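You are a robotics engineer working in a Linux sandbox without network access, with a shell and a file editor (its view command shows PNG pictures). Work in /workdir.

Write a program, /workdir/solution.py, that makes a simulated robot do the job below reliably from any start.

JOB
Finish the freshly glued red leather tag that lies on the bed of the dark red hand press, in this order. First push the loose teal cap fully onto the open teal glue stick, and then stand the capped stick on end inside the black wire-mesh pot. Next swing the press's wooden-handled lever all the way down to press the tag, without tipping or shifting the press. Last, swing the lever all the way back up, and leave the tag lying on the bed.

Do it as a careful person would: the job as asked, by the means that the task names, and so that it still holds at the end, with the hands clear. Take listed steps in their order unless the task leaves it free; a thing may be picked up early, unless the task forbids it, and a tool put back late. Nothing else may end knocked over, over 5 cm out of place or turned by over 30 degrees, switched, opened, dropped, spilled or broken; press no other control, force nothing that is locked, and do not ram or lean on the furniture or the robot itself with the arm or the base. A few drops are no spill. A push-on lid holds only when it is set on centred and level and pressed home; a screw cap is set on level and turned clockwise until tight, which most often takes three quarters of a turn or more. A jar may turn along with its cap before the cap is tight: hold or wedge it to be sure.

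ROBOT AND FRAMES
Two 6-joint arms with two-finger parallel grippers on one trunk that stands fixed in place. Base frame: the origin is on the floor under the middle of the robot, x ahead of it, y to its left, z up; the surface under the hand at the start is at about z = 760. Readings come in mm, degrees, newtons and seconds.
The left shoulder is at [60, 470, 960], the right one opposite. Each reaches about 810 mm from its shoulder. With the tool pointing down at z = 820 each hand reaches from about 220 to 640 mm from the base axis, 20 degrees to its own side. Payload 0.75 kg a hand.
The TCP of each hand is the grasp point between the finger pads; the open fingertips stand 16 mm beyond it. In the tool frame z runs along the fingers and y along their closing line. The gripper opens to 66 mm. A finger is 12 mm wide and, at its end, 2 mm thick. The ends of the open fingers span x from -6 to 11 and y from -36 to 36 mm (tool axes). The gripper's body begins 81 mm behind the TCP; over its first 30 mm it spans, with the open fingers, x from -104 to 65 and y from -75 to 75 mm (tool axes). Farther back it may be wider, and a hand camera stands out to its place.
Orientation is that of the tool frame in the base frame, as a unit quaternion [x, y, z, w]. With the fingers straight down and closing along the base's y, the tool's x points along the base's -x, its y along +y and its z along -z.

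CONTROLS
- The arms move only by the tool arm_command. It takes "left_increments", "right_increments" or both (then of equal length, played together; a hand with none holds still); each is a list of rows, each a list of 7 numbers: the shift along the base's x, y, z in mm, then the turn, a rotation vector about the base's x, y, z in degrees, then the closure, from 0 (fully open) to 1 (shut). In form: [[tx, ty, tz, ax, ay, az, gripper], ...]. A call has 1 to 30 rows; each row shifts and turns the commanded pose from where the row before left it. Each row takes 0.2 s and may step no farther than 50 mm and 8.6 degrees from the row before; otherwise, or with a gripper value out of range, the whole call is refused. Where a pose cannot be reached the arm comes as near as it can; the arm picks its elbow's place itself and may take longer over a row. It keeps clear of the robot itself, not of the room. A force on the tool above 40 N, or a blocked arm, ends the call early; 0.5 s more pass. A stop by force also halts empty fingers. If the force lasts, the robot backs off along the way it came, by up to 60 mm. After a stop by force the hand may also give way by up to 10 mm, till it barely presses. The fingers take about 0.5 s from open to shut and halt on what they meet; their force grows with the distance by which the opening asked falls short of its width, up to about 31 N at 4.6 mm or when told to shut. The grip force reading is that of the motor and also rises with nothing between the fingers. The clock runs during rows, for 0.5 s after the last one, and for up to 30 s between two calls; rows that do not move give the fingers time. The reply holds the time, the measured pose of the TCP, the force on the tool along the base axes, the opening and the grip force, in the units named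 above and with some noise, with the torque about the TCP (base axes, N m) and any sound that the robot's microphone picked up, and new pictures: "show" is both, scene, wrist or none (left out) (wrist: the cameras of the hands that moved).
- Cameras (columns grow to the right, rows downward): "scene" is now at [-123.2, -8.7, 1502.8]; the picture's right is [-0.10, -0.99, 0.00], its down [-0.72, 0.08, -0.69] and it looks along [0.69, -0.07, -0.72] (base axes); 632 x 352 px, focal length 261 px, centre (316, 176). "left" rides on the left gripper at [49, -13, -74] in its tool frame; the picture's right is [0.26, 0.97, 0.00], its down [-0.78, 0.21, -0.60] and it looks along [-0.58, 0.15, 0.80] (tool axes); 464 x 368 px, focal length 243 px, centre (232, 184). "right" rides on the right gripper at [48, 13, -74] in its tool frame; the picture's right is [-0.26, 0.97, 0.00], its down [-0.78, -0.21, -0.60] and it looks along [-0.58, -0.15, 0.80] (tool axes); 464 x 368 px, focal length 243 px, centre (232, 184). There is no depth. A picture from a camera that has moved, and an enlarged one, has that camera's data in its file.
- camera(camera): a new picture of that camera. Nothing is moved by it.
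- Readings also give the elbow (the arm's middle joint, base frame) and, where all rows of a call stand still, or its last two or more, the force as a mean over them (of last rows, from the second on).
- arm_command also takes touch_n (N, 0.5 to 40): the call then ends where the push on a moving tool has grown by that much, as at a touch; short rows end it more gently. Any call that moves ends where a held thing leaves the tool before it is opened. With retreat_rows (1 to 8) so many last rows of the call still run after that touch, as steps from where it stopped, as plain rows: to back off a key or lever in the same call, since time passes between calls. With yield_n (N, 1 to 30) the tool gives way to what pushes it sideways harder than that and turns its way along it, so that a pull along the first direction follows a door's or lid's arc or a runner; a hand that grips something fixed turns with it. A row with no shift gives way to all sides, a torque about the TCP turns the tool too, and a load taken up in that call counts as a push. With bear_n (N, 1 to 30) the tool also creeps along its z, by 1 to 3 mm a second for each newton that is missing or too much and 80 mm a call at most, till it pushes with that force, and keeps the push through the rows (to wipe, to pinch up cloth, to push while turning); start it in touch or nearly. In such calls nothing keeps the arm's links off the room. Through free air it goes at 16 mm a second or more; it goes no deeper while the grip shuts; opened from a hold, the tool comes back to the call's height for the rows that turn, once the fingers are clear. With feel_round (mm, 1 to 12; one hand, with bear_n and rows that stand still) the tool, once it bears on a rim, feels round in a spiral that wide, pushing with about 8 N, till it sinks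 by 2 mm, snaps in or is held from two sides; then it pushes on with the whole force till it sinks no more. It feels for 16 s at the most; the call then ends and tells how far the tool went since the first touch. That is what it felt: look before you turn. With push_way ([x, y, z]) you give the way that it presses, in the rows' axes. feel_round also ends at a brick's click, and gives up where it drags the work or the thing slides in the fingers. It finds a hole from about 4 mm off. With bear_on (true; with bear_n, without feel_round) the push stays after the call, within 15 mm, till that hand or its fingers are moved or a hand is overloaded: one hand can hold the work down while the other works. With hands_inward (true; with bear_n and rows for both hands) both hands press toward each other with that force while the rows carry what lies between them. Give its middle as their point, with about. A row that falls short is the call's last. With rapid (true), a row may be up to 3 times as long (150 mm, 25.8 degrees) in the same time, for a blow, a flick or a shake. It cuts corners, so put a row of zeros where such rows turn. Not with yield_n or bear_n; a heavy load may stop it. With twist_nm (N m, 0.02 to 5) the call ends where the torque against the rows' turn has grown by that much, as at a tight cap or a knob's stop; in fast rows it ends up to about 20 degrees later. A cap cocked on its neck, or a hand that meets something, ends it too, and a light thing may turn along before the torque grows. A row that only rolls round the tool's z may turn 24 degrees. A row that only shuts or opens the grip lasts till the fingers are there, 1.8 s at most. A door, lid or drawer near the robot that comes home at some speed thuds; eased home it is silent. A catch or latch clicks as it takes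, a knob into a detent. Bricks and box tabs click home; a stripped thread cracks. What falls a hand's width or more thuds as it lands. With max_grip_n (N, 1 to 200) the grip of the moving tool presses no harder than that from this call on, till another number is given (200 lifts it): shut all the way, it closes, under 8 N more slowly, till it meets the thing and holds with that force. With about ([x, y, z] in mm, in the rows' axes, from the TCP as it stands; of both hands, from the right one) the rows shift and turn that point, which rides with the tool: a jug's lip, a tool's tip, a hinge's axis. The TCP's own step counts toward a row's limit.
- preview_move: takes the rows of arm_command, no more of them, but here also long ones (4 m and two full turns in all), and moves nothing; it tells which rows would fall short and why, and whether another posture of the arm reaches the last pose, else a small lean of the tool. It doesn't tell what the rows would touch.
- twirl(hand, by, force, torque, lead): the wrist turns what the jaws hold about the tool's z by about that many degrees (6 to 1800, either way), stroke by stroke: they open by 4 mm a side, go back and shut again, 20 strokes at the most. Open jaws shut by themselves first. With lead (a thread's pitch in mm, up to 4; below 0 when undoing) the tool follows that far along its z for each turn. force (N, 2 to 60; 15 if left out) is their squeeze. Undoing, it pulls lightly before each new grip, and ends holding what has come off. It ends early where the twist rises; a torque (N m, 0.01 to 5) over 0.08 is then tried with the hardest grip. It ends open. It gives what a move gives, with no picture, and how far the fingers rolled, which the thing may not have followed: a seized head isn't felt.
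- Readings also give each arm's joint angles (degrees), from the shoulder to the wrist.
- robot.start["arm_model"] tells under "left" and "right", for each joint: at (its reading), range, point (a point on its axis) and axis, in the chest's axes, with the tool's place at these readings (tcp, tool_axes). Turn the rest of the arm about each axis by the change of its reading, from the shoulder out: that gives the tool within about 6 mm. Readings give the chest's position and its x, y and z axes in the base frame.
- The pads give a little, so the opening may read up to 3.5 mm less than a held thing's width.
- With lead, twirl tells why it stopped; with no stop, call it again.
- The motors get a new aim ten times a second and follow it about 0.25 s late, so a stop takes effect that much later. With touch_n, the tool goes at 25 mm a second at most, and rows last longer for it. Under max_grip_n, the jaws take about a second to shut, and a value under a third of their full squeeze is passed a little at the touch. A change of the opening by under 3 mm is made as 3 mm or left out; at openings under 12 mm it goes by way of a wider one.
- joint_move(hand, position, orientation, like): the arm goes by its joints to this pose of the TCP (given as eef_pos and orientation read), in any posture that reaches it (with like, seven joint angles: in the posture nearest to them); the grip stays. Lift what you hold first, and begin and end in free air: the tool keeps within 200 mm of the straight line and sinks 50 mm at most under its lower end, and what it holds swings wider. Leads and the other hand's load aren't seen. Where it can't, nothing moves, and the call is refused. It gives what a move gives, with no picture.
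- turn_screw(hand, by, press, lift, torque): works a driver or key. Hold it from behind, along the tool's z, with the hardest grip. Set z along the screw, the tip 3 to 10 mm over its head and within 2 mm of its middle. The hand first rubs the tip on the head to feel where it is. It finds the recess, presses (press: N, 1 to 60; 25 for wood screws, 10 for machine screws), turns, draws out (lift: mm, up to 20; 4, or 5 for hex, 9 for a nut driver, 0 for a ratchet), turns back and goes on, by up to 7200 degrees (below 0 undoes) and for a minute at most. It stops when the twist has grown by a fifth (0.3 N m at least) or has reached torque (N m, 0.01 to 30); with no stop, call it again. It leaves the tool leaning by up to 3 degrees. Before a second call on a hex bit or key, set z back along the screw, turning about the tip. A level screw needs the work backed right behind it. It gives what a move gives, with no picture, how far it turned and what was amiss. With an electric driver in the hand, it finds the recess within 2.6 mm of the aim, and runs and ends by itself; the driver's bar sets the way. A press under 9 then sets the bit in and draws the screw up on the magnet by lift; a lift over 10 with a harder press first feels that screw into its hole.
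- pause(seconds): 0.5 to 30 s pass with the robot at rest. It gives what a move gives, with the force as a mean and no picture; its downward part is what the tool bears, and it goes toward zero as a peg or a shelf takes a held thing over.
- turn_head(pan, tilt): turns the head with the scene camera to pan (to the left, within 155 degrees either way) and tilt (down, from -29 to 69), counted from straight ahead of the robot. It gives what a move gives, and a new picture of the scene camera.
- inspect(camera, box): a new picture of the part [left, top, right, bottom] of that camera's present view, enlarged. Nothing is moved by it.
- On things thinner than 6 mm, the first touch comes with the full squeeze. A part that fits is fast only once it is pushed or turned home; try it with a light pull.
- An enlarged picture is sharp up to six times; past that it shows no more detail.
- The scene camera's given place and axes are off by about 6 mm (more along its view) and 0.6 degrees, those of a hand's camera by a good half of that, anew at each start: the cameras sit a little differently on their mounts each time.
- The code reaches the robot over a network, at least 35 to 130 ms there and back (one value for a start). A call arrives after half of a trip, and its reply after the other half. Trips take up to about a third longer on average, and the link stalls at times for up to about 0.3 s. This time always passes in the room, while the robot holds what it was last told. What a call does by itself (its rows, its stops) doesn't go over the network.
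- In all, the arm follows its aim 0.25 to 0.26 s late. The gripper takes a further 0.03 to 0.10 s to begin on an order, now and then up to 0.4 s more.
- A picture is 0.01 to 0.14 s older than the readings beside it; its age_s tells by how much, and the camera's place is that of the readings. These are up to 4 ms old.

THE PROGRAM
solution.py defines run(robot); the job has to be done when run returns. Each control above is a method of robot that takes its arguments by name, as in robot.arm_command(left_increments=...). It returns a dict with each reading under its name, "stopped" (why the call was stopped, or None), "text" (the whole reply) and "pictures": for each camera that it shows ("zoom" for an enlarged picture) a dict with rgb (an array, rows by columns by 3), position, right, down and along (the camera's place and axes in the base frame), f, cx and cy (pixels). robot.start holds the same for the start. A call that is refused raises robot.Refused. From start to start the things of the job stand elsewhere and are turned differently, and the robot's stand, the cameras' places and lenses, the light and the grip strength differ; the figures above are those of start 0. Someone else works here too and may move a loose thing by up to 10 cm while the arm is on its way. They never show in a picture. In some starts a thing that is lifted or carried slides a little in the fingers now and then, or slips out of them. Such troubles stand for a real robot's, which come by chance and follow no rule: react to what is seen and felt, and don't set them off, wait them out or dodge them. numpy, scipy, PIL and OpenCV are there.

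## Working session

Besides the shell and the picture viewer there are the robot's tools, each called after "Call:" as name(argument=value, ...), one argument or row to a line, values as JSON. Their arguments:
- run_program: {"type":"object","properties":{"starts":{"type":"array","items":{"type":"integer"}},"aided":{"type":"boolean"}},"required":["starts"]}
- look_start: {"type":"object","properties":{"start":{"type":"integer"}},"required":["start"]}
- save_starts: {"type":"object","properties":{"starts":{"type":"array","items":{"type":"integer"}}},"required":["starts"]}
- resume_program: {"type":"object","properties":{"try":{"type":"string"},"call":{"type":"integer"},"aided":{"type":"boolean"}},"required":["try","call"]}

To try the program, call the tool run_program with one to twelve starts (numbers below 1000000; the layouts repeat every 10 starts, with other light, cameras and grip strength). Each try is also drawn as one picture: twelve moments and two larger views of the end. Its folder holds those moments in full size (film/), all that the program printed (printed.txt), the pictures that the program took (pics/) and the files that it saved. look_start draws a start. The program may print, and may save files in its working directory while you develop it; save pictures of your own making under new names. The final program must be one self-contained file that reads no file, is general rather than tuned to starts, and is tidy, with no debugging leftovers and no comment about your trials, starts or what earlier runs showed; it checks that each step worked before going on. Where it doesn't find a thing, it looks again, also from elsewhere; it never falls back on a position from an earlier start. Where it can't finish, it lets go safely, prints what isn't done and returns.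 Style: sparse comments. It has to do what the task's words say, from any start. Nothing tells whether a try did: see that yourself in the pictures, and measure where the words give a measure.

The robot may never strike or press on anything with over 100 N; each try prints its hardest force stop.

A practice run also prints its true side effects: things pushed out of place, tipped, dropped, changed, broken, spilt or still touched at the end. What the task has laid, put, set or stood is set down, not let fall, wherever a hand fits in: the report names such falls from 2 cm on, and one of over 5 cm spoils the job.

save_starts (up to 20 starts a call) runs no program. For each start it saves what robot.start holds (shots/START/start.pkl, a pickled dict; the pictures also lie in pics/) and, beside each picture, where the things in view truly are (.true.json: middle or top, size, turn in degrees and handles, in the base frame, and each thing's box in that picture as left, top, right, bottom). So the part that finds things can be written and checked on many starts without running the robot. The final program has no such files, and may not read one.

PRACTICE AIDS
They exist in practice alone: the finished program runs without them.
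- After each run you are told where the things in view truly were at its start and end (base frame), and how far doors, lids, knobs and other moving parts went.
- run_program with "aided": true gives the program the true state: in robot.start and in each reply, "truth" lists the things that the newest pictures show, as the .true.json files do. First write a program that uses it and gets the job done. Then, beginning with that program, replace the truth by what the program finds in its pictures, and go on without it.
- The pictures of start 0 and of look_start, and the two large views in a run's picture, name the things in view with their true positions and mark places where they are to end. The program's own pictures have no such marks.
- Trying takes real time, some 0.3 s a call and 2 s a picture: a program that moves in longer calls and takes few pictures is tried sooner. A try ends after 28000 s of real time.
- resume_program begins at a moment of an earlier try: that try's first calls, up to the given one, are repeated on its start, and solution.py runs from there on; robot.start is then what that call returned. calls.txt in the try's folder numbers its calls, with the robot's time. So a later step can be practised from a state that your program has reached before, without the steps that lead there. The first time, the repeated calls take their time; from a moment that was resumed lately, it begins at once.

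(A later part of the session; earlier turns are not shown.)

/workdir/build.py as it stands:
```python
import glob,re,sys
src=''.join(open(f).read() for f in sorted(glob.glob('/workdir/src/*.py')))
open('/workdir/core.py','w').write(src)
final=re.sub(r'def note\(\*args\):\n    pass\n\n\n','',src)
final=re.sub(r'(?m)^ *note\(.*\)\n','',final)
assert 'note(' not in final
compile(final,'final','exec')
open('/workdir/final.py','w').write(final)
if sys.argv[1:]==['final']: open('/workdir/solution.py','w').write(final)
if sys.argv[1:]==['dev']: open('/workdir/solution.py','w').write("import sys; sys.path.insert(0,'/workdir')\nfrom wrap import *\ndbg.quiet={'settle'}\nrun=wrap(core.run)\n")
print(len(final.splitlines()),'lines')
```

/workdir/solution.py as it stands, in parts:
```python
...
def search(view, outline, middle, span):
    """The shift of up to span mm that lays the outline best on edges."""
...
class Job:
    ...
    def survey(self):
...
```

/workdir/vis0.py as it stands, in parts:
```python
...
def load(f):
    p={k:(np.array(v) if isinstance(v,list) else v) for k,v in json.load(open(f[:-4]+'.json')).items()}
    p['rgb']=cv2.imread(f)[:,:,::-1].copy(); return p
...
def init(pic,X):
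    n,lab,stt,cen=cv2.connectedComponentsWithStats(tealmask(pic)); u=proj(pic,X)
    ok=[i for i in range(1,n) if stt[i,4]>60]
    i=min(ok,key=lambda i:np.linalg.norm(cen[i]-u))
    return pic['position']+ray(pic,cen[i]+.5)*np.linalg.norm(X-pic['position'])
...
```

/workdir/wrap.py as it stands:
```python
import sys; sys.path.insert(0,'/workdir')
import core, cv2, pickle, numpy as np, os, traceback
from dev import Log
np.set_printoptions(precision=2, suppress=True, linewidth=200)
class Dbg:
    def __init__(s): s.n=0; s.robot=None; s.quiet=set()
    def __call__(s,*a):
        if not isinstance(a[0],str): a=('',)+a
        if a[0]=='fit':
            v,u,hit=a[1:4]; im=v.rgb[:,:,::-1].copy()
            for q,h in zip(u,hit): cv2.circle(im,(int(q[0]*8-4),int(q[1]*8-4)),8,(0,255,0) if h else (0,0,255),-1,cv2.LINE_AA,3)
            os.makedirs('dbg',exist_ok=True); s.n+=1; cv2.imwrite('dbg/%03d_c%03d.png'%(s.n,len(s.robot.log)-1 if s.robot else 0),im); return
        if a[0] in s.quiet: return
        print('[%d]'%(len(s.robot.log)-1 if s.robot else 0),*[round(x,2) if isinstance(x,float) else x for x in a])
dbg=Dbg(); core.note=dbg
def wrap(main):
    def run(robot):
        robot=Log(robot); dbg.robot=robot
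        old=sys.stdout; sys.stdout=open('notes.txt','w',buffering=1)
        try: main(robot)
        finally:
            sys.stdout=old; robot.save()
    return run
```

Call:
run_program(
  starts=[100,101,102],
)

```text
start 100: the program ran to its end; ended at 196 s after 151 calls; force stops 0; side effects: none; picture: runs/033_start100/film.png
truly, at the start (base frame, mm): glue stick middle [470.0, -64.0, 797.0], turned 147.0 degrees; tool pot middle [571.0, -29.0, 809.0], turned 40.0 degrees; press lever middle [491.0, 100.0, 902.0], turned to -48.0 degrees (shut -48.0, open 1.0); glue cap middle [430.0, -150.0, 770.0], turned -90.0 degrees; red leather blank middle [498.0, 100.0, 791.0], turned -90.0 degrees; embossing press middle [467.0, 100.0, 792.0], turned -90.0 degrees; torn envelope middle [547.0, -190.0, 782.0], turned -90.0 degrees; purple gem jar middle [542.0, -247.0, 782.0], turned -90.0 degrees
truly, at the end (base frame, mm): glue stick middle [587.0, -17.0, 801.0], turned 145.0 degrees; tool pot middle [570.0, -30.0, 809.0], turned 40.0 degrees; press lever middle [491.0, 100.0, 902.0], turned to -48.0 degrees (shut -48.0, open 1.0); microfibre cloth middle [387.0, 483.0, 763.0], its own corners [[265.0, 609.0, 763.0], [260.0, 370.0, 764.0], [502.0, 363.0, 763.0], [506.0, 602.0, 763.0]], 100% lying open; purple gem jar middle [542.0, -247.0, 782.0], turned -90.0 degrees; eyelet pot lid middle [549.0, -411.0, 788.0], turned -90.0 degrees; gold star snap box middle [557.0, -355.0, 773.0], turned -91.0 degrees; ribbon slide middle [557.0, -302.0, 763.0], turned -90.0 degrees
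truly, parts that move: press lever turns from -48 (shut) to 1 (open) degrees: -48 at the start, -48 to 0.3 on the way, -48 at the end; teal setter grip slides from 0 (shut) to 40 (open) mm: -0 at the start, -0 to -0 on the way, -0 at the end; organiser lid turns from 0 (shut) to 144 (open) degrees: 144.1 at the start, 144.1 to 144.1 on the way, 144.1 at the end
Done: the capped stick stands in the pot and the tag is pressed.

start 101: the program ran to its end; ended at 173 s after 143 calls; force stops 0; side effects: none; picture: runs/033_start101/film.png
truly, at the start (base frame, mm): glue stick middle [336.0, -11.0, 797.0], turned -54.0 degrees; tool pot middle [524.0, -69.0, 809.0], turned -160.0 degrees; press lever middle [491.0, 100.0, 902.0], turned to -48.0 degrees (shut -48.0, open 1.0); glue cap middle [430.0, -150.0, 770.0], turned -90.0 degrees; red leather blank middle [498.0, 100.0, 791.0], turned -90.0 degrees; embossing press middle [467.0, 100.0, 792.0], turned -90.0 degrees; torn envelope middle [547.0, -190.0, 782.0], turned -90.0 degrees; purple gem jar middle [542.0, -247.0, 782.0], turned -90.0 degrees; topaz gem jar middle [562.0, -247.0, 782.0], turned -90.0 degrees
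truly, at the end (base frame, mm): glue stick middle [533.0, -58.0, 801.0], turned -73.0 degrees; tool pot middle [524.0, -69.0, 809.0], turned -160.0 degrees; press lever middle [491.0, 100.0, 902.0], turned to -48.0 degrees (shut -48.0, open 1.0); microfibre cloth middle [387.0, 483.0, 763.0], its own corners [[265.0, 609.0, 763.0], [260.0, 370.0, 764.0], [502.0, 363.0, 763.0], [506.0, 601.0, 763.0]], 100% lying open; eyelet pot lid middle [549.0, -411.0, 788.0], turned -90.0 degrees; purple gem jar middle [542.0, -247.0, 782.0], turned -90.0 degrees; gold star snap box middle [557.0, -355.0, 773.0], turned -91.0 degrees; red leather blank middle [498.0, 100.0, 791.0], turned -90.0 degrees; ribbon slide middle [557.0, -302.0, 763.0], turned -90.0 degrees
truly, parts that move: press lever turns from -48 (shut) to 1 (open) degrees: -48 at the start, -48 to 0.3 on the way, -48 at the end; organiser lid turns from 0 (shut) to 144 (open) degrees: 144.1 at the start, 144.1 to 144.1 on the way, 144.1 at the end; teal setter grip slides from 0 (shut) to 40 (open) mm: -0 at the start, -0 to -0 on the way, -0 at the end; red setter grip slides from 0 (shut) to 40 (open) mm: -0 at the start, -0 to -0 on the way, -0 at the end
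Done: the capped stick stands in the pot and the tag is pressed.

start 102: the program ran to its end; ended at 194 s after 162 calls; force stops 0; side effects: none; picture: runs/033_start102/film.png
truly, at the start (base frame, mm): glue stick middle [478.0, -99.0, 797.0], turned -105.0 degrees; tool pot middle [566.0, -23.0, 809.0], turned -150.0 degrees; press lever middle [491.0, 100.0, 902.0], turned to -48.0 degrees (shut -48.0, open 1.0); glue cap middle [430.0, -150.0, 770.0], turned -90.0 degrees; red leather blank middle [498.0, 100.0, 791.0], turned -90.0 degrees; embossing press middle [467.0, 100.0, 792.0], turned -90.0 degrees; torn envelope middle [547.0, -190.0, 782.0], turned -90.0 degrees; purple gem jar middle [542.0, -247.0, 782.0], turned -90.0 degrees; brad box middle [549.0, -188.0, 767.0], turned -90.0 degrees; topaz gem jar middle [562.0, -247.0, 782.0], turned -90.0 degrees; amber gem jar middle [582.0, -247.0, 782.0], turned -90.0 degrees; ribbon slide middle [557.0, -302.0, 763.0], turned -90.0 degrees; mauve gem jar middle [602.0, -247.0, 782.0], turned -90.0 degrees; gold star snap box middle [557.0, -355.0, 773.0], turned -91.0 degrees; bead organiser middle [601.0, -300.0, 787.0], turned -90.0 degrees; rose gem jar middle [622.0, -247.0, 782.0], turned -90.0 degrees
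truly, at the end (base frame, mm): glue stick middle [585.0, -9.0, 801.0], turned -83.0 degrees; tool pot middle [567.0, -25.0, 809.0], turned -150.0 degrees; press lever middle [491.0, 100.0, 902.0], turned to -48.0 degrees (shut -48.0, open 1.0); microfibre cloth middle [387.0, 483.0, 763.0], its own corners [[265.0, 609.0, 763.0], [260.0, 370.0, 764.0], [502.0, 363.0, 763.0], [506.0, 602.0, 763.0]], 100% lying open; eyelet pot lid middle [549.0, -411.0, 788.0], turned -90.0 degrees; purple gem jar middle [542.0, -247.0, 782.0], turned -90.0 degrees; gold star snap box middle [557.0, -355.0, 773.0], turned -91.0 degrees; ribbon slide middle [557.0, -302.0, 763.0], turned -90.0 degrees; topaz gem jar middle [562.0, -247.0, 782.0], turned -90.0 degrees
truly, parts that move: press lever turns from -48 (shut) to 1 (open) degrees: -48 at the start, -48 to 0.3 on the way, -48 at the end; teal setter grip slides from 0 (shut) to 40 (open) mm: -0 at the start, -0 to -0 on the way, -0 at the end; organiser lid turns from 0 (shut) to 144 (open) degrees: 144.1 at the start, 144.1 to 144.1 on the way, 144.1 at the end
Done: the capped stick stands in the pot and the tag is pressed.
```

View /workdir/runs/033_start101/film.png

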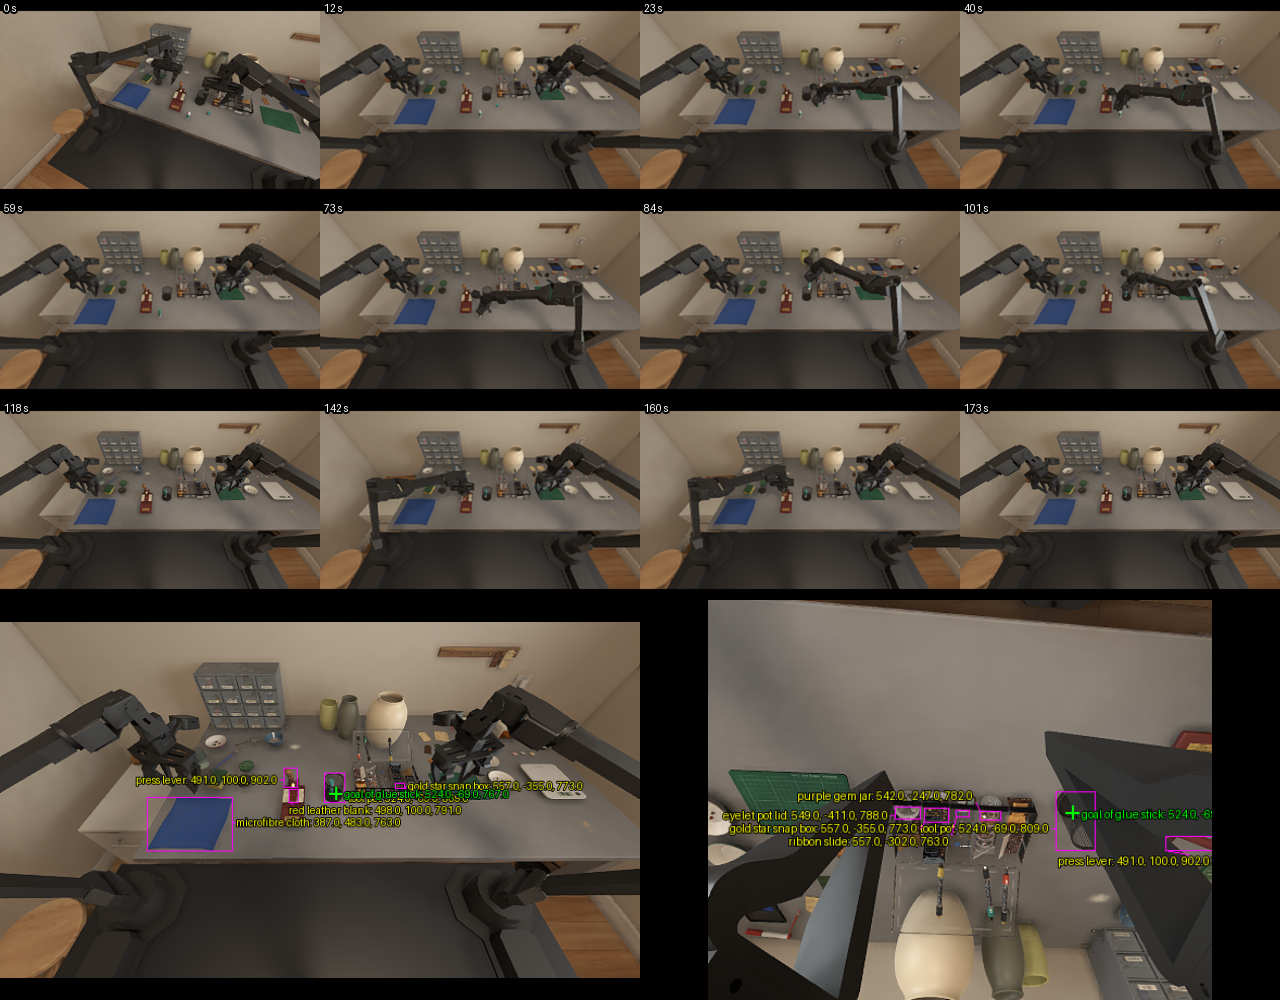

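```bash
cd /workdir && cp solution.py v/final_033.py && cat dev.py | head -60 && cat rep.py && ls runs | tr '\n' ' '
```

```text
import numpy as np, pickle
from scipy.spatial.transform import Rotation as Rot
np.set_printoptions(precision=2, suppress=True, linewidth=200)
J6=[0,1,3,4,5,6]
def proj(p, X):
    d = np.asarray(X, float) - p['position']
    z = d @ p['along']
    return np.stack([p['cx'] + p['f'] * (d @ p['right']) / z, p['cy'] + p['f'] * (d @ p['down']) / z],-1)
def tool_rot(heading, tilt, roll=0):
    return (Rot.from_euler('z', heading, degrees=True) * Rot.from_euler('y', -tilt, degrees=True) * Rot.from_quat([0, 1, 0, 0]) * Rot.from_euler('z', roll, degrees=True)).as_matrix()
def rv(R): return Rot.from_matrix(R).as_rotvec()
def rm(v): return Rot.from_rotvec(v).as_matrix()
class Kin:
    def __init__(s, st, h):
        m=st['arm_model'][h]; c=np.array([0,0,960.])
        s.q0=np.radians(np.array(m['at'])[J6]); s.P=np.array(m['point'])[J6]+c; A=np.array(m['axis'])[J6]; s.A=A/np.linalg.norm(A,axis=1)[:,None]
        s.t=np.array(m['tcp'])+c; s.R=Rot.from_matrix(np.array(m['tool_axes']).T).as_matrix()
    def fk(s,q):
        R=np.eye(3); t=np.zeros(3); P=[];A=[]
        for i in range(6):
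            P.append(R@s.P[i]+t); A.append(R@s.A[i])
            r=rm(s.A[i]*(q[i]-s.q0[i])); t=t+R@(s.P[i]-r@s.P[i]); R=R@r
        p=R@s.t+t; P=np.array(P);A=np.array(A)
        return p,R@s.R,np.vstack([np.cross(A,p-P).T,A.T])
    def ik(s,p,R,q):
        q=np.array(q,float)
        for _ in range(40):
            p1,R1,J=s.fk(q); e=np.r_[p-p1,rv(R@R1.T)]
            d=np.linalg.solve(J,e); q+=d*min(1,0.2/max(abs(d).max(),1e-9))
            if abs(d).max()<1e-7: break
        return q
class Log:
    def __init__(s,robot): s.r=robot; s.log=[('start',{},robot.start)]; s.start=robot.start; s.Refused=robot.Refused
    def __getattr__(s,n):
        def f(**kw):
            r=getattr(s.r,n)(**kw); s.log.append((n,kw,r)); return r
        return f
    def save(s): pickle.dump(s.log,open('log.pkl','wb'))
import sys; sys.path.insert(0,'/workdir')
from wrap import *; from core import *; from mont import mont
import re
def replay(run,side):
    """yields (index, name, arm, view, truth)"""
    log=pickle.load(open(f'/workdir/runs/{run}/log.pkl','rb'))
    class RB: start=log[0][2]
    A=Arm(RB,side)
    m=[l for l in open(f'/workdir/runs/{run}/notes.txt') if ' mount ' in l][side=='right']
    sh=np.array(re.search(r'mount \[(.*)\]',m).group(1).split(),float)
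    A.camera_shift=MOUNT*[1,-A.sign,1]+sh[:3]-A.mount_p; A.camera_turn=turn(sh[3:]/100); T={}
    for i,(n,kw,r) in enumerate(log):
        if side+'_eef_pos' in r: A.read(r)
        T.update({t['name']:np.array(t['centre']) for t in r.get('truth',[]) if 'centre' in t})
        if kw.get('camera')==side: yield i,n,A,A.view_of(list(r['pictures'].values())[0]),T
def clean(): os.chdir('/workdir/v'); os.system('rm -rf dbg')
002_start1 003_start0 004_start0 005_start0 005_start1 005_start4 006_start0 007_start0 008_start0 009_start1 010_start0 011_start0 012_start0 013_start0 014_start0 015_start0 016_start0 017_start0 018_start0 019_start0 020_start10 020_start13 020_start17 021_start20 021_start21 021_start23 021_start25 021_start27 021_start28 022_start20 023_start20 024_start20 025_start21 025_start23 025_start25 025_start27 025_start28 026_start30 026_start32 026_start34 026_start36 026_start38 026_start39 026_start41 026_start45 027_start38 028_start30 028_start38 028_start39 028_start52 029_start27 029_start34 029_start38 030_start34 030_start38 031_start30 031_start38 032_start53 032_start54 032_start55 032_start56 032_start57 032_start61 033_start100 033_start101 033_start102 
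```

```bash
cd /workdir
cat > fault.py <<'E'
"""Practice only: fakes drops (opens the fingers) and moved things (shifts the program's belief)."""
from wrap import *
import re, json
class Faulty:
    def __init__(s,robot,plan):
        s.r=robot; s.start=robot.start; s.Refused=robot.Refused; s.plan=plan; s.job=None; s.count={}
    def __getattr__(s,n): return getattr(s.r,n)
    def arm_command(s,**kw):
        side='left' if 'left_increments' in kw else 'right'
        arm=s.job.arms[side=='right']; rows=kw[side+'_increments']
        if arm.holding and np.abs(np.array(rows)[:,:3]).sum()>0.1:
            k=s.count[arm.holding.name]=s.count.get(arm.holding.name,0)+1
            for f in s.plan:
                if f[0]=='drop' and f[1]==arm.holding.name and f[2]==k:
                    n=max(int(len(rows)*f[3]),1)
                    go=rows[n-1][:6] if n<len(rows) else [0]*6
                    s.r.arm_command(**{side+'_increments':rows[:n]+[list(go)+[0.45]]+[[0]*6+[0.45]]*2})
                    r=s.r.arm_command(**{side+'_increments':[[0]*6+[1]]*2})
                    r=dict(s.r.joint_move(hand=side,position=r[side+'_eef_pos'],orientation=r[side+'_orientation'],like=r[side+'_joint angles']))
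                    r['stopped']='FAKE: held thing left the tool'; print('FAULT drop',f,r[side+'_eef_pos']); return r
        return s.r.arm_command(**kw)
def main(robot):
    start=re.search(r'start(\d+)',os.getcwd()).group(1)
    plan=json.load(open('/workdir/v/faults.json')).get(start,[])
    robot=Faulty(robot,plan); init,survey=core.Job.__init__,core.Job.survey; n=[0]
    def init2(self,r): init(self,r); robot.job=self
    def survey2(self):
        survey(self); n[0]+=1
        for f in plan:
            if f[0]=='shift' and f[2]==n[0]: getattr(self,f[1]).base[:2]+=f[3:5]; print('FAULT shift',f)
    core.Job.__init__,core.Job.survey=init2,survey2
    try: core.run(robot)
    finally: core.Job.__init__,core.Job.survey=init,survey
dbg.quiet={'settle'}
run=wrap(main)
E
cat >> build.py <<'E'
if sys.argv[1:]==['fault']: open('/workdir/solution.py','w').write("import sys; sys.path.insert(0,'/workdir')\nfrom fault import run\n")
E
python3 - <<'E'
import pickle,numpy as np
log=pickle.load(open('/workdir/runs/009_start1/log.pkl','rb'))
last=None
for i,(n,kw,r) in enumerate(log):
    t=[x for x in r.get('truth',[]) if x['name']=='tool pot']
    if 'right_eef_pos' in r: p=r['right_eef_pos'],r['left_eef_pos'],r['right_finger_gap'],r.get('clock')
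    if t and t[0]['centre']!=last or (i<40 and n=='arm_command'): print(i,n,p,t and t[0]['centre']); last=t[0]['centre'] if t else last
m=log[0][2]['arm_model']['right']; print(m['range'])
E
```

```text
1 arm_command ([434.8, -105.4, 879.3], [272.9, 99.9, 1085.4], 66.0, 3.2) []
2 arm_command ([435.8, -105.0, 879.3], [272.8, 99.8, 1085.4], 66.0, 4.0) []
3 arm_command ([436.0, -104.9, 879.4], [272.8, 99.8, 1085.4], 66.0, 4.7) []
4 arm_command ([436.2, -104.7, 879.5], [272.8, 99.8, 1085.5], 66.0, 5.5) []
5 arm_command ([436.3, -104.6, 879.6], [272.8, 99.8, 1085.5], 66.0, 6.3) []
6 arm_command ([436.3, -104.4, 879.7], [272.8, 99.8, 1085.5], 66.0, 7.0) []
9 arm_command ([436.9, -104.0, 879.9], [272.7, 99.8, 1085.5], 66.0, 10.3) []
10 arm_command ([437.1, -103.8, 879.8], [272.7, 99.7, 1085.5], 66.0, 11.1) []
11 arm_command ([437.0, -104.0, 878.8], [272.7, 99.7, 1085.5], 66.0, 11.8) []
12 arm_command ([436.5, -103.7, 878.3], [272.7, 99.7, 1085.5], 66.0, 12.6) []
13 arm_command ([436.7, -104.2, 878.1], [272.7, 99.7, 1085.5], 66.0, 13.4) []
14 arm_command ([436.0, -105.1, 877.2], [272.7, 99.7, 1085.5], 66.0, 14.2) []
15 arm_command ([434.6, -106.5, 874.6], [272.7, 99.7, 1085.5], 66.0, 14.9) []
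16 arm_command ([433.7, -106.7, 874.2], [272.6, 99.7, 1085.5], 66.0, 15.7) []
17 arm_command ([433.6, -106.8, 874.0], [272.6, 99.7, 1085.5], 66.0, 16.5) []
18 arm_command ([432.8, -107.2, 873.8], [272.6, 99.7, 1085.5], 66.0, 17.2) []
19 arm_command ([432.8, -107.3, 873.9], [272.6, 99.7, 1085.5], 66.0, 18.0) []
20 arm_command ([433.2, -107.4, 874.0], [272.6, 99.7, 1085.4], 66.0, 18.8) []
21 arm_command ([434.6, -106.2, 875.8], [272.6, 99.7, 1085.4], 66.0, 19.6) []
22 arm_command ([435.1, -105.4, 876.9], [272.6, 99.7, 1085.4], 66.0, 20.3) []
23 arm_command ([435.6, -105.5, 877.0], [272.6, 99.7, 1085.4], 66.0, 21.1) []
24 arm_command ([435.9, -104.8, 877.3], [272.6, 99.7, 1085.4], 66.0, 21.9) []
25 arm_command ([436.6, -103.9, 878.4], [272.6, 99.7, 1085.4], 66.0, 22.6) []
26 arm_command ([438.2, -102.5, 881.1], [272.6, 99.7, 1085.4], 66.0, 23.4) []
27 arm_command ([439.0, -101.5, 883.3], [272.6, 99.7, 1085.4], 66.0, 24.2) []
28 arm_command ([440.5, -101.1, 883.5], [272.6, 99.7, 1085.4], 66.0, 24.9) []
29 arm_command ([440.3, -101.0, 882.9], [272.6, 99.7, 1085.4], 66.0, 25.7) []
30 arm_command ([440.9, -100.1, 881.8], [272.6, 99.7, 1085.4], 66.0, 26.5) []
31 arm_command ([439.8, -101.0, 877.5], [272.6, 99.7, 1085.4], 66.0, 27.3) []
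32 arm_command ([439.8, -101.3, 876.1], [272.6, 99.7, 1085.4], 66.0, 28.0) []
33 arm_command ([439.4, -101.7, 875.8], [272.6, 99.7, 1085.4], 66.0, 28.8) []
34 arm_command ([438.9, -102.0, 875.6], [272.6, 99.7, 1085.4], 66.0, 29.6) []
35 arm_command ([438.7, -102.1, 875.6], [272.6, 99.7, 1085.4], 66.0, 30.4) []
36 arm_command ([438.9, -101.3, 875.8], [272.6, 99.6, 1085.4], 66.0, 31.1) []
37 arm_command ([439.2, -101.0, 875.9], [272.6, 99.6, 1085.3], 66.0, 31.9) []
38 arm_command ([438.8, -101.3, 875.9], [272.6, 99.6, 1085.3], 66.0, 32.7) []
39 arm_command ([438.9, -101.9, 876.0], [272.6, 99.6, 1085.3], 66.0, 33.5) []
[[-175.0, 175.0], [-104.0, 70.0], [0.0, 0.0], [2.0, 178.0], [-175.0, 175.0], [-105.0, 126.0], [-175.0, 175.0]]
```

```bash
cd /workdir && python3 tl.py 009_start1 "tool pot" 2>&1 | head; cat tl.py; python3 - <<'E'
import pickle,numpy as np
log=pickle.load(open('/workdir/runs/009_start1/log.pkl','rb'))
for i,(n,kw,r) in enumerate(log):
    t=[x for x in r.get('truth',[]) if x['name']=='tool pot']
    if t: print(i,n,r.get('right_eef_pos'),t[0]['centre'])
E
cat > v/faults.json <<'E'
{"200":[["drop","cap",2,0.5]],
 "203":[["drop","cap",2,0.7]],
 "205":[["drop","capped stick",2,0.4]],
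 "208":[["drop","capped stick",1,0.9]]}
E
python3 build.py fault
```

```text
== 009_start1

import sys,pickle,glob
# tl.py RUN names... : print changes of the true places
for d in sorted(glob.glob('/workdir/runs/'+sys.argv[1]+'*')):
    log=pickle.load(open(d+'/log.pkl','rb')); last={}; print('==',d.split('/')[-1])
    for i,(n,kw,r) in enumerate(log):
        for t in r.get('truth',[]):
            if t['name'] in sys.argv[2:]:
                v=(t['centre'],t.get('tilt'),t.get('now'))
                if last.get(t['name'])!=v: print(i,t['name'],[int(x) for x in v[0]],v[1] if v[2] is None else v[2],end=' | '); last[t['name']]=v
    print()
1386 lines
```

Call:
run_program(
  starts=[1,200,203,205,208],
  aided=true,
)

```text
start 1: the program ran to its end; ended at 195 s after 159 calls; force stops 0; side effects: none; picture: runs/034_start1/film.png
truly, at the start (base frame, mm): glue stick middle [336.0, -11.0, 797.0], turned -54.0 degrees; tool pot middle [524.0, -69.0, 809.0], turned -160.0 degrees; press lever middle [491.0, 100.0, 902.0], turned to -48.0 degrees (shut -48.0, open 1.0); red leather blank middle [498.0, 100.0, 791.0], turned -90.0 degrees; embossing press middle [467.0, 100.0, 792.0], turned -90.0 degrees; glue cap middle [430.0, -150.0, 770.0], turned -90.0 degrees
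truly, at the end (base frame, mm): glue stick middle [534.0, -61.0, 801.0], turned -71.0 degrees; tool pot middle [524.0, -69.0, 809.0], turned -160.0 degrees; press lever middle [491.0, 100.0, 902.0], turned to -48.0 degrees (shut -48.0, open 1.0); microfibre cloth middle [387.0, 483.0, 763.0], its own corners [[265.0, 609.0, 763.0], [260.0, 370.0, 764.0], [502.0, 363.0, 763.0], [506.0, 601.0, 763.0]], 100% lying open; eyelet pot lid middle [549.0, -411.0, 788.0], turned -90.0 degrees; purple gem jar middle [542.0, -247.0, 782.0], turned -90.0 degrees; gold star snap box middle [557.0, -355.0, 773.0], turned -91.0 degrees
truly, parts that move: press lever turns from -48 (shut) to 1 (open) degrees: -48 at the start, -48 to 0.3 on the way, -48 at the end; teal setter grip slides from 0 (shut) to 40 (open) mm: -0 at the start, -0 to -0 on the way, -0 at the end; organiser lid turns from 0 (shut) to 144 (open) degrees: 144.1 at the start, 144.1 to 144.1 on the way, 144.1 at the end; red setter grip slides from 0 (shut) to 40 (open) mm: -0 at the start, -0 to -0 on the way, -0 at the end

start 200: the program ran to its end; ended at 276 s after 196 calls; force stops 0; side effects: none; picture: runs/034_start200/film.png
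truly, at the start (base frame, mm): glue stick middle [470.0, -64.0, 797.0], turned 147.0 degrees; tool pot middle [571.0, -29.0, 809.0], turned 40.0 degrees; press lever middle [491.0, 100.0, 902.0], turned to -48.0 degrees (shut -48.0, open 1.0); glue cap middle [430.0, -150.0, 770.0], turned -90.0 degrees; red leather blank middle [498.0, 100.0, 791.0], turned -90.0 degrees; embossing press middle [467.0, 100.0, 792.0], turned -90.0 degrees; torn envelope middle [547.0, -190.0, 782.0], turned -90.0 degrees
truly, at the end (base frame, mm): glue stick middle [471.0, -63.0, 797.0], turned 146.0 degrees; tool pot middle [571.0, -29.0, 809.0], turned 40.0 degrees; press lever middle [491.0, 100.0, 902.0], turned to -48.0 degrees (shut -48.0, open 1.0); glue cap middle [290.0, 212.0, 770.0], turned 165.0 degrees; microfibre cloth middle [387.0, 483.0, 763.0], its own corners [[265.0, 609.0, 763.0], [260.0, 370.0, 764.0], [502.0, 363.0, 763.0], [506.0, 602.0, 763.0]], 100% lying open; embossing press middle [467.0, 100.0, 792.0], turned -90.0 degrees; red leather blank middle [498.0, 100.0, 791.0], turned -90.0 degrees; gilding wax lid middle [600.0, 330.0, 778.0], turned -90.0 degrees; gilding wax tin middle [600.0, 330.0, 770.0], turned -90.0 degrees; finishing sponge middle [610.0, 450.0, 776.0]; eyelet pot lid middle [549.0, -411.0, 788.0], turned -90.0 degrees; purple gem jar middle [542.0, -247.0, 782.0], turned -90.0 degrees; gold star snap box middle [557.0, -355.0, 773.0], turned -91.0 degrees; ribbon slide middle [557.0, -302.0, 763.0], turned -90.0 degrees; topaz gem jar middle [562.0, -247.0, 782.0], turned -90.0 degrees
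truly, parts that move: press lever turns from -48 (shut) to 1 (open) degrees: -48 at the start, -48 to -48 on the way, -48 at the end; teal setter grip slides from 0 (shut) to 40 (open) mm: -0 at the start, -0 to -0 on the way, -0 at the end

start 203: the program ran to its end; ended at 1270 s after 1353 calls; force stops 0; side effects: none; picture: runs/034_start203/film.png
truly, at the start (base frame, mm): glue stick middle [465.0, -86.0, 797.0], turned 156.0 degrees; tool pot middle [589.0, -89.0, 809.0], turned -29.0 degrees; press lever middle [491.0, 100.0, 902.0], turned to -48.0 degrees (shut -48.0, open 1.0); glue cap middle [430.0, -150.0, 770.0], turned -90.0 degrees; red leather blank middle [498.0, 100.0, 791.0], turned -90.0 degrees; embossing press middle [467.0, 100.0, 792.0], turned -90.0 degrees; torn envelope middle [547.0, -190.0, 782.0], turned -90.0 degrees
truly, at the end (base frame, mm): glue stick middle [461.0, -95.0, 797.0], turned 159.0 degrees; tool pot middle [589.0, -89.0, 809.0], turned -29.0 degrees; press lever middle [491.0, 100.0, 902.0], turned to -48.0 degrees (shut -48.0, open 1.0); glue cap middle [382.0, -161.0, 770.0], turned 168.0 degrees; torn envelope middle [547.0, -190.0, 782.0], turned -90.0 degrees; purple gem jar middle [542.0, -247.0, 782.0], turned -90.0 degrees; topaz gem jar middle [562.0, -247.0, 782.0], turned -90.0 degrees; amber gem jar middle [582.0, -247.0, 782.0], turned -90.0 degrees; mauve gem jar middle [602.0, -247.0, 782.0], turned -90.0 degrees; seed bead bag middle [634.0, -188.0, 788.0], turned -90.0 degrees; bead organiser middle [601.0, -300.0, 787.0], turned -90.0 degrees; rose gem jar middle [622.0, -247.0, 782.0], turned -90.0 degrees; gold star snap box middle [557.0, -355.0, 773.0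], turned -91.0 degrees; navy gem jar middle [642.0, -248.0, 782.0], turned -90.0 degrees; red leather blank middle [498.0, 100.0, 791.0], turned -90.0 degrees; embossing press middle [467.0, 100.0, 792.0], turned -90.0 degrees
truly, parts that move: press lever turns from -48 (shut) to 1 (open) degrees: -48 at the start, -48 to -48 on the way, -48 at the end; teal setter grip slides from 0 (shut) to 40 (open) mm: -0 at the start, -0 to -0 on the way, -0 at the end; red setter grip slides from 0 (shut) to 40 (open) mm: -0 at the start, -0 to -0 on the way, -0 at the end

start 205: the program ran to its end; ended at 211 s after 175 calls; force stops 0; side effects: none; picture: runs/034_start205/film.png
truly, at the start (base frame, mm): glue stick middle [356.0, 16.0, 797.0], turned -97.0 degrees; tool pot middle [534.0, 11.0, 809.0], turned 151.0 degrees; press lever middle [541.0, 150.0, 902.0], turned to -48.0 degrees (shut -48.0, open 1.0); glue cap middle [480.0, -100.0, 770.0], turned -90.0 degrees; red leather blank middle [548.0, 150.0, 791.0], turned -90.0 degrees; embossing press middle [517.0, 150.0, 792.0], turned -90.0 degrees; torn envelope middle [597.0, -140.0, 782.0], turned -90.0 degrees
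truly, at the end (base frame, mm): glue stick middle [542.0, 2.0, 801.0], turned -79.0 degrees; tool pot middle [534.0, 11.0, 809.0], turned 151.0 degrees; press lever middle [541.0, 150.0, 902.0], turned to -48.0 degrees (shut -48.0, open 1.0); microfibre cloth middle [437.0, 533.0, 763.0], its own corners [[315.0, 659.0, 763.0], [310.0, 420.0, 764.0], [552.0, 413.0, 763.0], [556.0, 651.0, 763.0]], 100% lying open
truly, parts that move: press lever turns from -48 (shut) to 1 (open) degrees: -48 at the start, -48 to 0.3 on the way, -48 at the end; teal setter grip slides from 0 (shut) to 40 (open) mm: -0 at the start, -0 to -0 on the way, -0 at the end; red setter grip slides from 0 (shut) to 40 (open) mm: -0 at the start, -0 to -0 on the way, -0 at the end

start 208: the program crashed; ended at 503 s after 446 calls; force stops 1, the hardest at 40 N; side effects: none; picture: runs/034_start208/film.png
truly, at the start (base frame, mm): glue stick middle [353.0, -113.0, 797.0], turned 70.0 degrees; tool pot middle [454.0, -46.0, 809.0], turned 67.0 degrees; press lever middle [491.0, 100.0, 902.0], turned to -48.0 degrees (shut -48.0, open 1.0); glue cap middle [430.0, -150.0, 770.0], turned -90.0 degrees; red leather blank middle [498.0, 100.0, 791.0], turned -90.0 degrees; embossing press middle [467.0, 100.0, 792.0], turned -90.0 degrees; torn envelope middle [547.0, -190.0, 782.0], turned -90.0 degrees; purple gem jar middle [542.0, -247.0, 782.0], turned -90.0 degrees; topaz gem jar middle [562.0, -247.0, 782.0], turned -90.0 degrees
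truly, at the end (base frame, mm): glue stick middle [333.0, -194.0, 797.0], turned 51.0 degrees; tool pot middle [450.0, -72.0, 809.0], turned 73.0 degrees; press lever middle [491.0, 100.0, 902.0], turned to -48.0 degrees (shut -48.0, open 1.0); embossing press middle [467.0, 100.0, 792.0], turned -90.0 degrees; red leather blank middle [498.0, 100.0, 791.0], turned -90.0 degrees; glue cap middle [333.0, -194.0, 829.0], turned -98.0 degrees; gilding wax lid middle [600.0, 330.0, 778.0], turned -90.0 degrees; gilding wax tin middle [600.0, 330.0, 770.0], turned -90.0 degrees; microfibre cloth middle [387.0, 483.0, 763.0], its own corners [[265.0, 609.0, 763.0], [260.0, 370.0, 764.0], [502.0, 363.0, 763.0], [506.0, 602.0, 763.0]], 100% lying open
truly, parts that move: press lever turns from -48 (shut) to 1 (open) degrees: -48 at the start, -48 to -48 on the way, -48 at the end; teal setter grip slides from 0 (shut) to 40 (open) mm: -0 at the start, -0 to -0 on the way, -0 at the end; organiser lid turns from 0 (shut) to 144 (open) degrees: 144.1 at the start, 144.1 to 144.1 on the way, 144.1 at the end
Traceback (most recent call last):
  File "/workdir/wrap.py", line 20, in run
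    try: main(robot)
         ~~~~^^^^^^^
  File "/workdir/fault.py", line 32, in main
    try: core.run(robot)
         ~~~~~~~~^^^^^^^
  File "/workdir/core.py", line 1414, in run
    faults = [text for _, text, _ in job.left_to_do()]
                                     ~~~~~~~~~~~~~~^^
  File "/workdir/core.py", line 1389, in left_to_do
    potted = capped and self.pot and self.stick.upright() and norm((self.stick.base - self.pot.base)[:2]) < POT_RADIUS
                                     ^^^^^^^^^^^^^^^^^^
AttributeError: 'NoneType' object has no attribute 'upright'
```

```bash
cd /workdir && for s in 200 205 208; do echo == $s; grep -E 'FAULT|Trying|survey|aside|identify|face|Not done|Done|stopped|hold' runs/034_start$s/notes.txt | cut -c1-190 | head -42; done; cat runs/009_start1/printed.txt | tail -5; ls runs/009_start1
```

```text
== 200
[7] identify [('cap', 0.98, 1), ('cap', 0.8, 0), ('cap', 0.87, 0), ('open stick', 0.28, 1)]
[8] identify [('cap', 0.53, 1), ('cap', 0.41, 0), ('cap', 0.42, 0), ('open stick', 0.94, 1), ('open stick', 0.15, 0)]
[8] survey open stick [ 446.22 -150.32  760.  ] [484.9  -62.36 760.  ] [590.26 -26.26 760.  ] [567.85 104.08 760.  ]
[8] hold right 12 [39.61369670044951, 43.811984821403044]
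[25] face 1 55.05 61.47 0.1
FAULT drop ['drop', 'cap', 2, 0.5] [456.7, -87.4, 895.8]
[28] stopped FAKE: held thing left the tool
Trying again: the right arm was stopped.
[33] identify [('cap', 0.49, 1), ('cap', 0.8, 0), ('cap', 0.78, 0), ('open stick', 0.33, 1)]
[34] identify [('cap', 0.47, 1), ('cap', 0.47, 0), ('cap', 0.38, 0), ('open stick', 0.89, 1), ('open stick', 0.14, 0)]
[34] survey open stick [390.12 -92.14 770.  ] [485.78 -60.75 760.  ] [590.26 -26.19 760.  ] [567.82 104.18 760.  ]
[37] identify [('open stick', 1.0, 1), ('open stick', 0.04, 0), ('open stick', -0.01, 0)]
[38] identify [('cap', 0.38, 1), ('cap', 0.91, 0), ('cap', 0.87, 0), ('open stick', 0.14, 1)]
[42] face 0 53.04 72.05 0.25
[72] aside [290. 200. 760.] 50.0 15.39
Trying again: the right arm fell short.
[100] identify [('cap', 0.82, 1), ('cap', 0.62, 0), ('cap', 0.47, 0), ('open stick', 0.24, 1)]
[101] identify [('cap', 0.49, 1), ('cap', 0.45, 0), ('cap', 0.39, 0), ('open stick', 0.9, 1), ('open stick', 0.14, 0)]
[101] survey open stick [302.03 217.62 760.  ] [485.78 -60.75 760.  ] [590.25 -26.18 760.  ] [567.83 104.18 760.  ]
[101] hold left 30 [-76.22173945938107, -51.27457830452676]
Trying again: the cap is not where it was seen.
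[110] identify [('cap', 0.83, 1), ('cap', 0.62, 0), ('cap', 0.48, 0), ('open stick', 0.25, 1)]
[111] identify [('cap', 0.54, 1), ('cap', 0.48, 0), ('cap', 0.39, 0), ('open stick', 0.91, 1), ('open stick', 0.14, 0)]
[111] survey open stick [302.03 217.62 760.  ] [485.78 -60.75 760.  ] [590.26 -26.19 760.  ] [567.85 104.18 760.  ]
[111] hold left 30 [-76.22173945938107, -51.27457830452676]
Trying again: the cap is not where it was seen.
[120] identify [('cap', 0.83, 1), ('cap', 0.61, 0), ('cap', 0.47, 0), ('open stick', 0.25, 1)]
[121] identify [('cap', 0.42, 1), ('cap', 0.44, 0), ('cap', 0.39, 0), ('open stick', 0.92, 1), ('open stick', 0.14, 0)]
[121] survey open stick [302.03 217.62 760.  ] [485.78 -60.75 760.  ] [590.25 -26.19 760.  ] [567.84 104.18 760.  ]
[121] hold left 30 [-76.22173945938107, -51.27457830452676]
Trying again: the cap is not where it was seen.
[130] identify [('cap', 0.83, 1), ('cap', 0.65, 0), ('cap', 0.47, 0), ('open stick', 0.24, 1)]
[131] identify [('cap', 0.51, 1), ('cap', 0.46, 0), ('cap', 0.37, 0), ('open stick', 0.92, 1), ('open stick', 0.13, 0)]
[131] survey open stick [302.03 217.62 760.  ] [485.78 -60.75 760.  ] [590.26 -26.19 760.  ] [567.82 104.19 760.  ]
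[131] hold left 30 [-76.22173945938107, -51.27457830452676]
Trying again: the cap is not where it was seen.
[140] identify [('cap', 0.82, 1), ('cap', 0.65, 0), ('cap', 0.46, 0), ('open stick', 0.23, 1)]
[141] identify [('cap', 0.47, 1), ('cap', 0.48, 0), ('cap', 0.39, 0), ('open stick', 0.91, 1), ('open stick', 0.14, 0)]
[141] survey open stick [302.03 217.92 760.  ] [485.78 -60.75 760.  ] [590.26 -26.19 760.  ] [567.86 104.18 760.  ]
[141] hold left 30 [-76.18846494098345, -51.27457830452676]
Trying again: the cap is not where it was seen.
[150] identify [('cap', 0.81, 1), ('cap', 0.65, 0), ('cap', 0.47, 0), ('open stick', 0.23, 1)]
== 205
[7] identify [('cap', 0.68, 1), ('cap', 0.49, 0), ('cap', 0.39, 0), ('open stick', 0.95, 1)]
[8] identify [('cap', 1.02, 1), ('cap', 0.84, 0), ('cap', 0.82, 0), ('open stick', 0.26, 1)]
[8] survey open stick [ 472.18 -105.31  760.  ] [346.74  10.89 760.  ] [524.6   7.2 760. ] [589.16 145.38 760.  ]
[8] hold right 12 [41.50970280226103, 59.19853286504671]
[27] face 1 58.06 70.81 0.17
[42] stopped stopped in row 3 (right hand): it sank and bears again, or is held from two sides; the commanded pose is now the measured one
[53] identify [('capped stick', 0.99, 1), ('capped stick', 0.28, 0)]
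[53] survey capped stick None [348.09  13.24 760.  ] [524.6    7.17 760.  ] [589.18 145.37 760.  ]
[53] hold left 30 [-57.753464931164665, -44.88465305670498]
FAULT drop ['drop', 'capped stick', 2, 0.4] [380.5, -5.2, 949.8]
[72] stopped FAKE: held thing left the tool
Trying again: the left arm was stopped.
[77] identify [('capped stick', 0.99, 1), ('capped stick', 0.38, 0)]
[77] survey capped stick None [366.28  -1.92 760.  ] [524.61   7.16 760.  ] [589.2  145.36 760.  ]
[77] hold left 30 [-57.01062660546667, -44.88441210966365]
[142] identify [('cap', 0.66, 1), ('cap', 0.48, 0), ('cap', 0.44, 0)]
[143] identify [('cap', 0.8, 1), ('cap', 0.58, 0), ('cap', 0.66, 0), ('open stick', 0.35, 1), ('open stick', 0.39, 0), ('open stick', 0.26, 0)]
[144] survey capped stick None [531.9   -2.02 764.5 ] [524.03   7.79 760.  ] [589.19 145.4  760.  ]
[165] stopped stopped in row 4 (left hand): the held thing left the tool; the commanded pose is now the measured one
[173] identify [('cap', 0.66, 1), ('cap', 0.51, 0), ('cap', 0.47, 0)]
[174] identify [('cap', 0.8, 1), ('cap', 0.61, 0), ('cap', 0.66, 0), ('open stick', 0.32, 1), ('open stick', 0.32, 0), ('open stick', 0.22, 0)]
[175] survey capped stick None [531.91  -2.04 764.51] [524.04   7.8  760.  ] [589.2  145.41 760.  ]
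Done: the capped stick stands in the pot and the tag is pressed.
== 208
[7] identify [('cap', 0.58, 1), ('cap', 0.56, 0), ('cap', 0.43, 0), ('open stick', 0.93, 1)]
[8] identify [('cap', 1.0, 1), ('cap', 0.89, 0), ('cap', 0.86, 0), ('open stick', 0.28, 1)]
[8] survey open stick [ 418.98 -156.73  760.  ] [ 341.72 -119.27  760.  ] [442.04 -53.49 760.  ] [536.89  89.34 760.  ]
[8] hold right 12 [41.09311286535583, 51.20870492745308]
[25] face 1 42.9 54.28 0.19
[40] stopped stopped in row 3 (right hand): it sank and bears again, or is held from two sides; the commanded pose is now the measured one
[51] identify [('capped stick', 0.99, 1), ('capped stick', 0.29, 0)]
[51] survey capped stick None [ 343.77 -121.46  760.  ] [442.04 -53.5  760.  ] [536.95  89.33 760.  ]
[51] hold right 12 [50.83108142541111, 47.456601724933236]
FAULT drop ['drop', 'capped stick', 1, 0.9] [353.9, -114.9, 884.4]
[70] stopped FAKE: held thing left the tool
Trying again: the right arm was stopped.
[75] identify [('capped stick', 0.86, 0), ('capped stick', 0.75, 0)]
[75] survey capped stick None [ 347.69 -126.3   770.  ] [442.03 -53.53 760.  ] [536.94  89.3  760.  ]
[78] identify [('capped stick', 0.88, 0), ('capped stick', 0.57, 0)]
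[107] stopped stopped in row 1 (right hand): the force on the tool passed its limit at 40 N (the readings are from after the stop); the commanded pose is now the measured one
Trying again: the right arm was stopped.
[112] identify [('capped stick', 0.85, 0), ('capped stick', 0.75, 0)]
[112] survey capped stick None [ 347.69 -126.3   770.  ] [441.16 -57.88 760.  ] [536.91  89.31 760.  ]
[115] identify [('capped stick', 0.9, 0), ('capped stick', 0.59, 0)]
Trying again: the fingers did not get round the capped stick.
[151] identify [('capped stick', 0.88, 0), ('capped stick', 0.75, 0)]
[151] survey capped stick None [ 347.69 -126.3   770.  ] [441.52 -60.33 760.  ] [536.97  89.34 760.  ]
[154] identify [('capped stick', 0.89, 0), ('capped stick', 0.57, 0)]
[183] stopped stopped in row 5 (right hand): the held thing left the tool; the commanded pose is now the measured one
Trying again: the right arm was stopped.
[188] identify [('capped stick', 0.89, 0), ('capped stick', 0.76, 0)]
[188] survey capped stick None [ 330.12 -131.68  770.  ] [441.19 -61.79 760.  ] [536.89  89.31 760.  ]
[191] identify [('capped stick', 0.84, 0), ('capped stick', 0.55, 0)]
Trying again: the right arm fell short.
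[226] identify [('capped stick', 0.88, 0), ('capped stick', 0.75, 0)]
[226] survey capped stick None [ 330.52 -131.7   770.  ] [441.9  -65.32 760.  ] [536.89  89.3  760.  ]
[229] identify [('capped stick', 0.86, 0), ('capped stick', 0.54, 0)]
Trying again: the fingers did not get round the capped stick.
[267] identify [('capped stick', 0.89, 0), ('capped stick', 0.75, 0)]
[267] survey capped stick None [ 330.12 -131.68  770.  ] [441.28 -68.48 760.  ] [536.92  89.3  760.  ]
[270] identify [('capped stick', 0.83, 0), ('capped stick', 0.54, 0)]
Trying again: the fingers did not get round the capped stick.
[307] identify [('capped stick', 0.88, 0), ('capped stick', 0.75, 0)]
[307] survey capped stick None [ 330.52 -131.7   770.  ] [439.47 -71.17 760.  ] [536.97  89.34 760.  ]
[310] identify [('capped stick', 0.86, 0), ('capped stick', 0.55, 0)]
Trying again: the fingers did not get round the capped stick.
calls.txt
film
film.png
log.pkl
notes.txt
pics
printed.txt
solution.py
```

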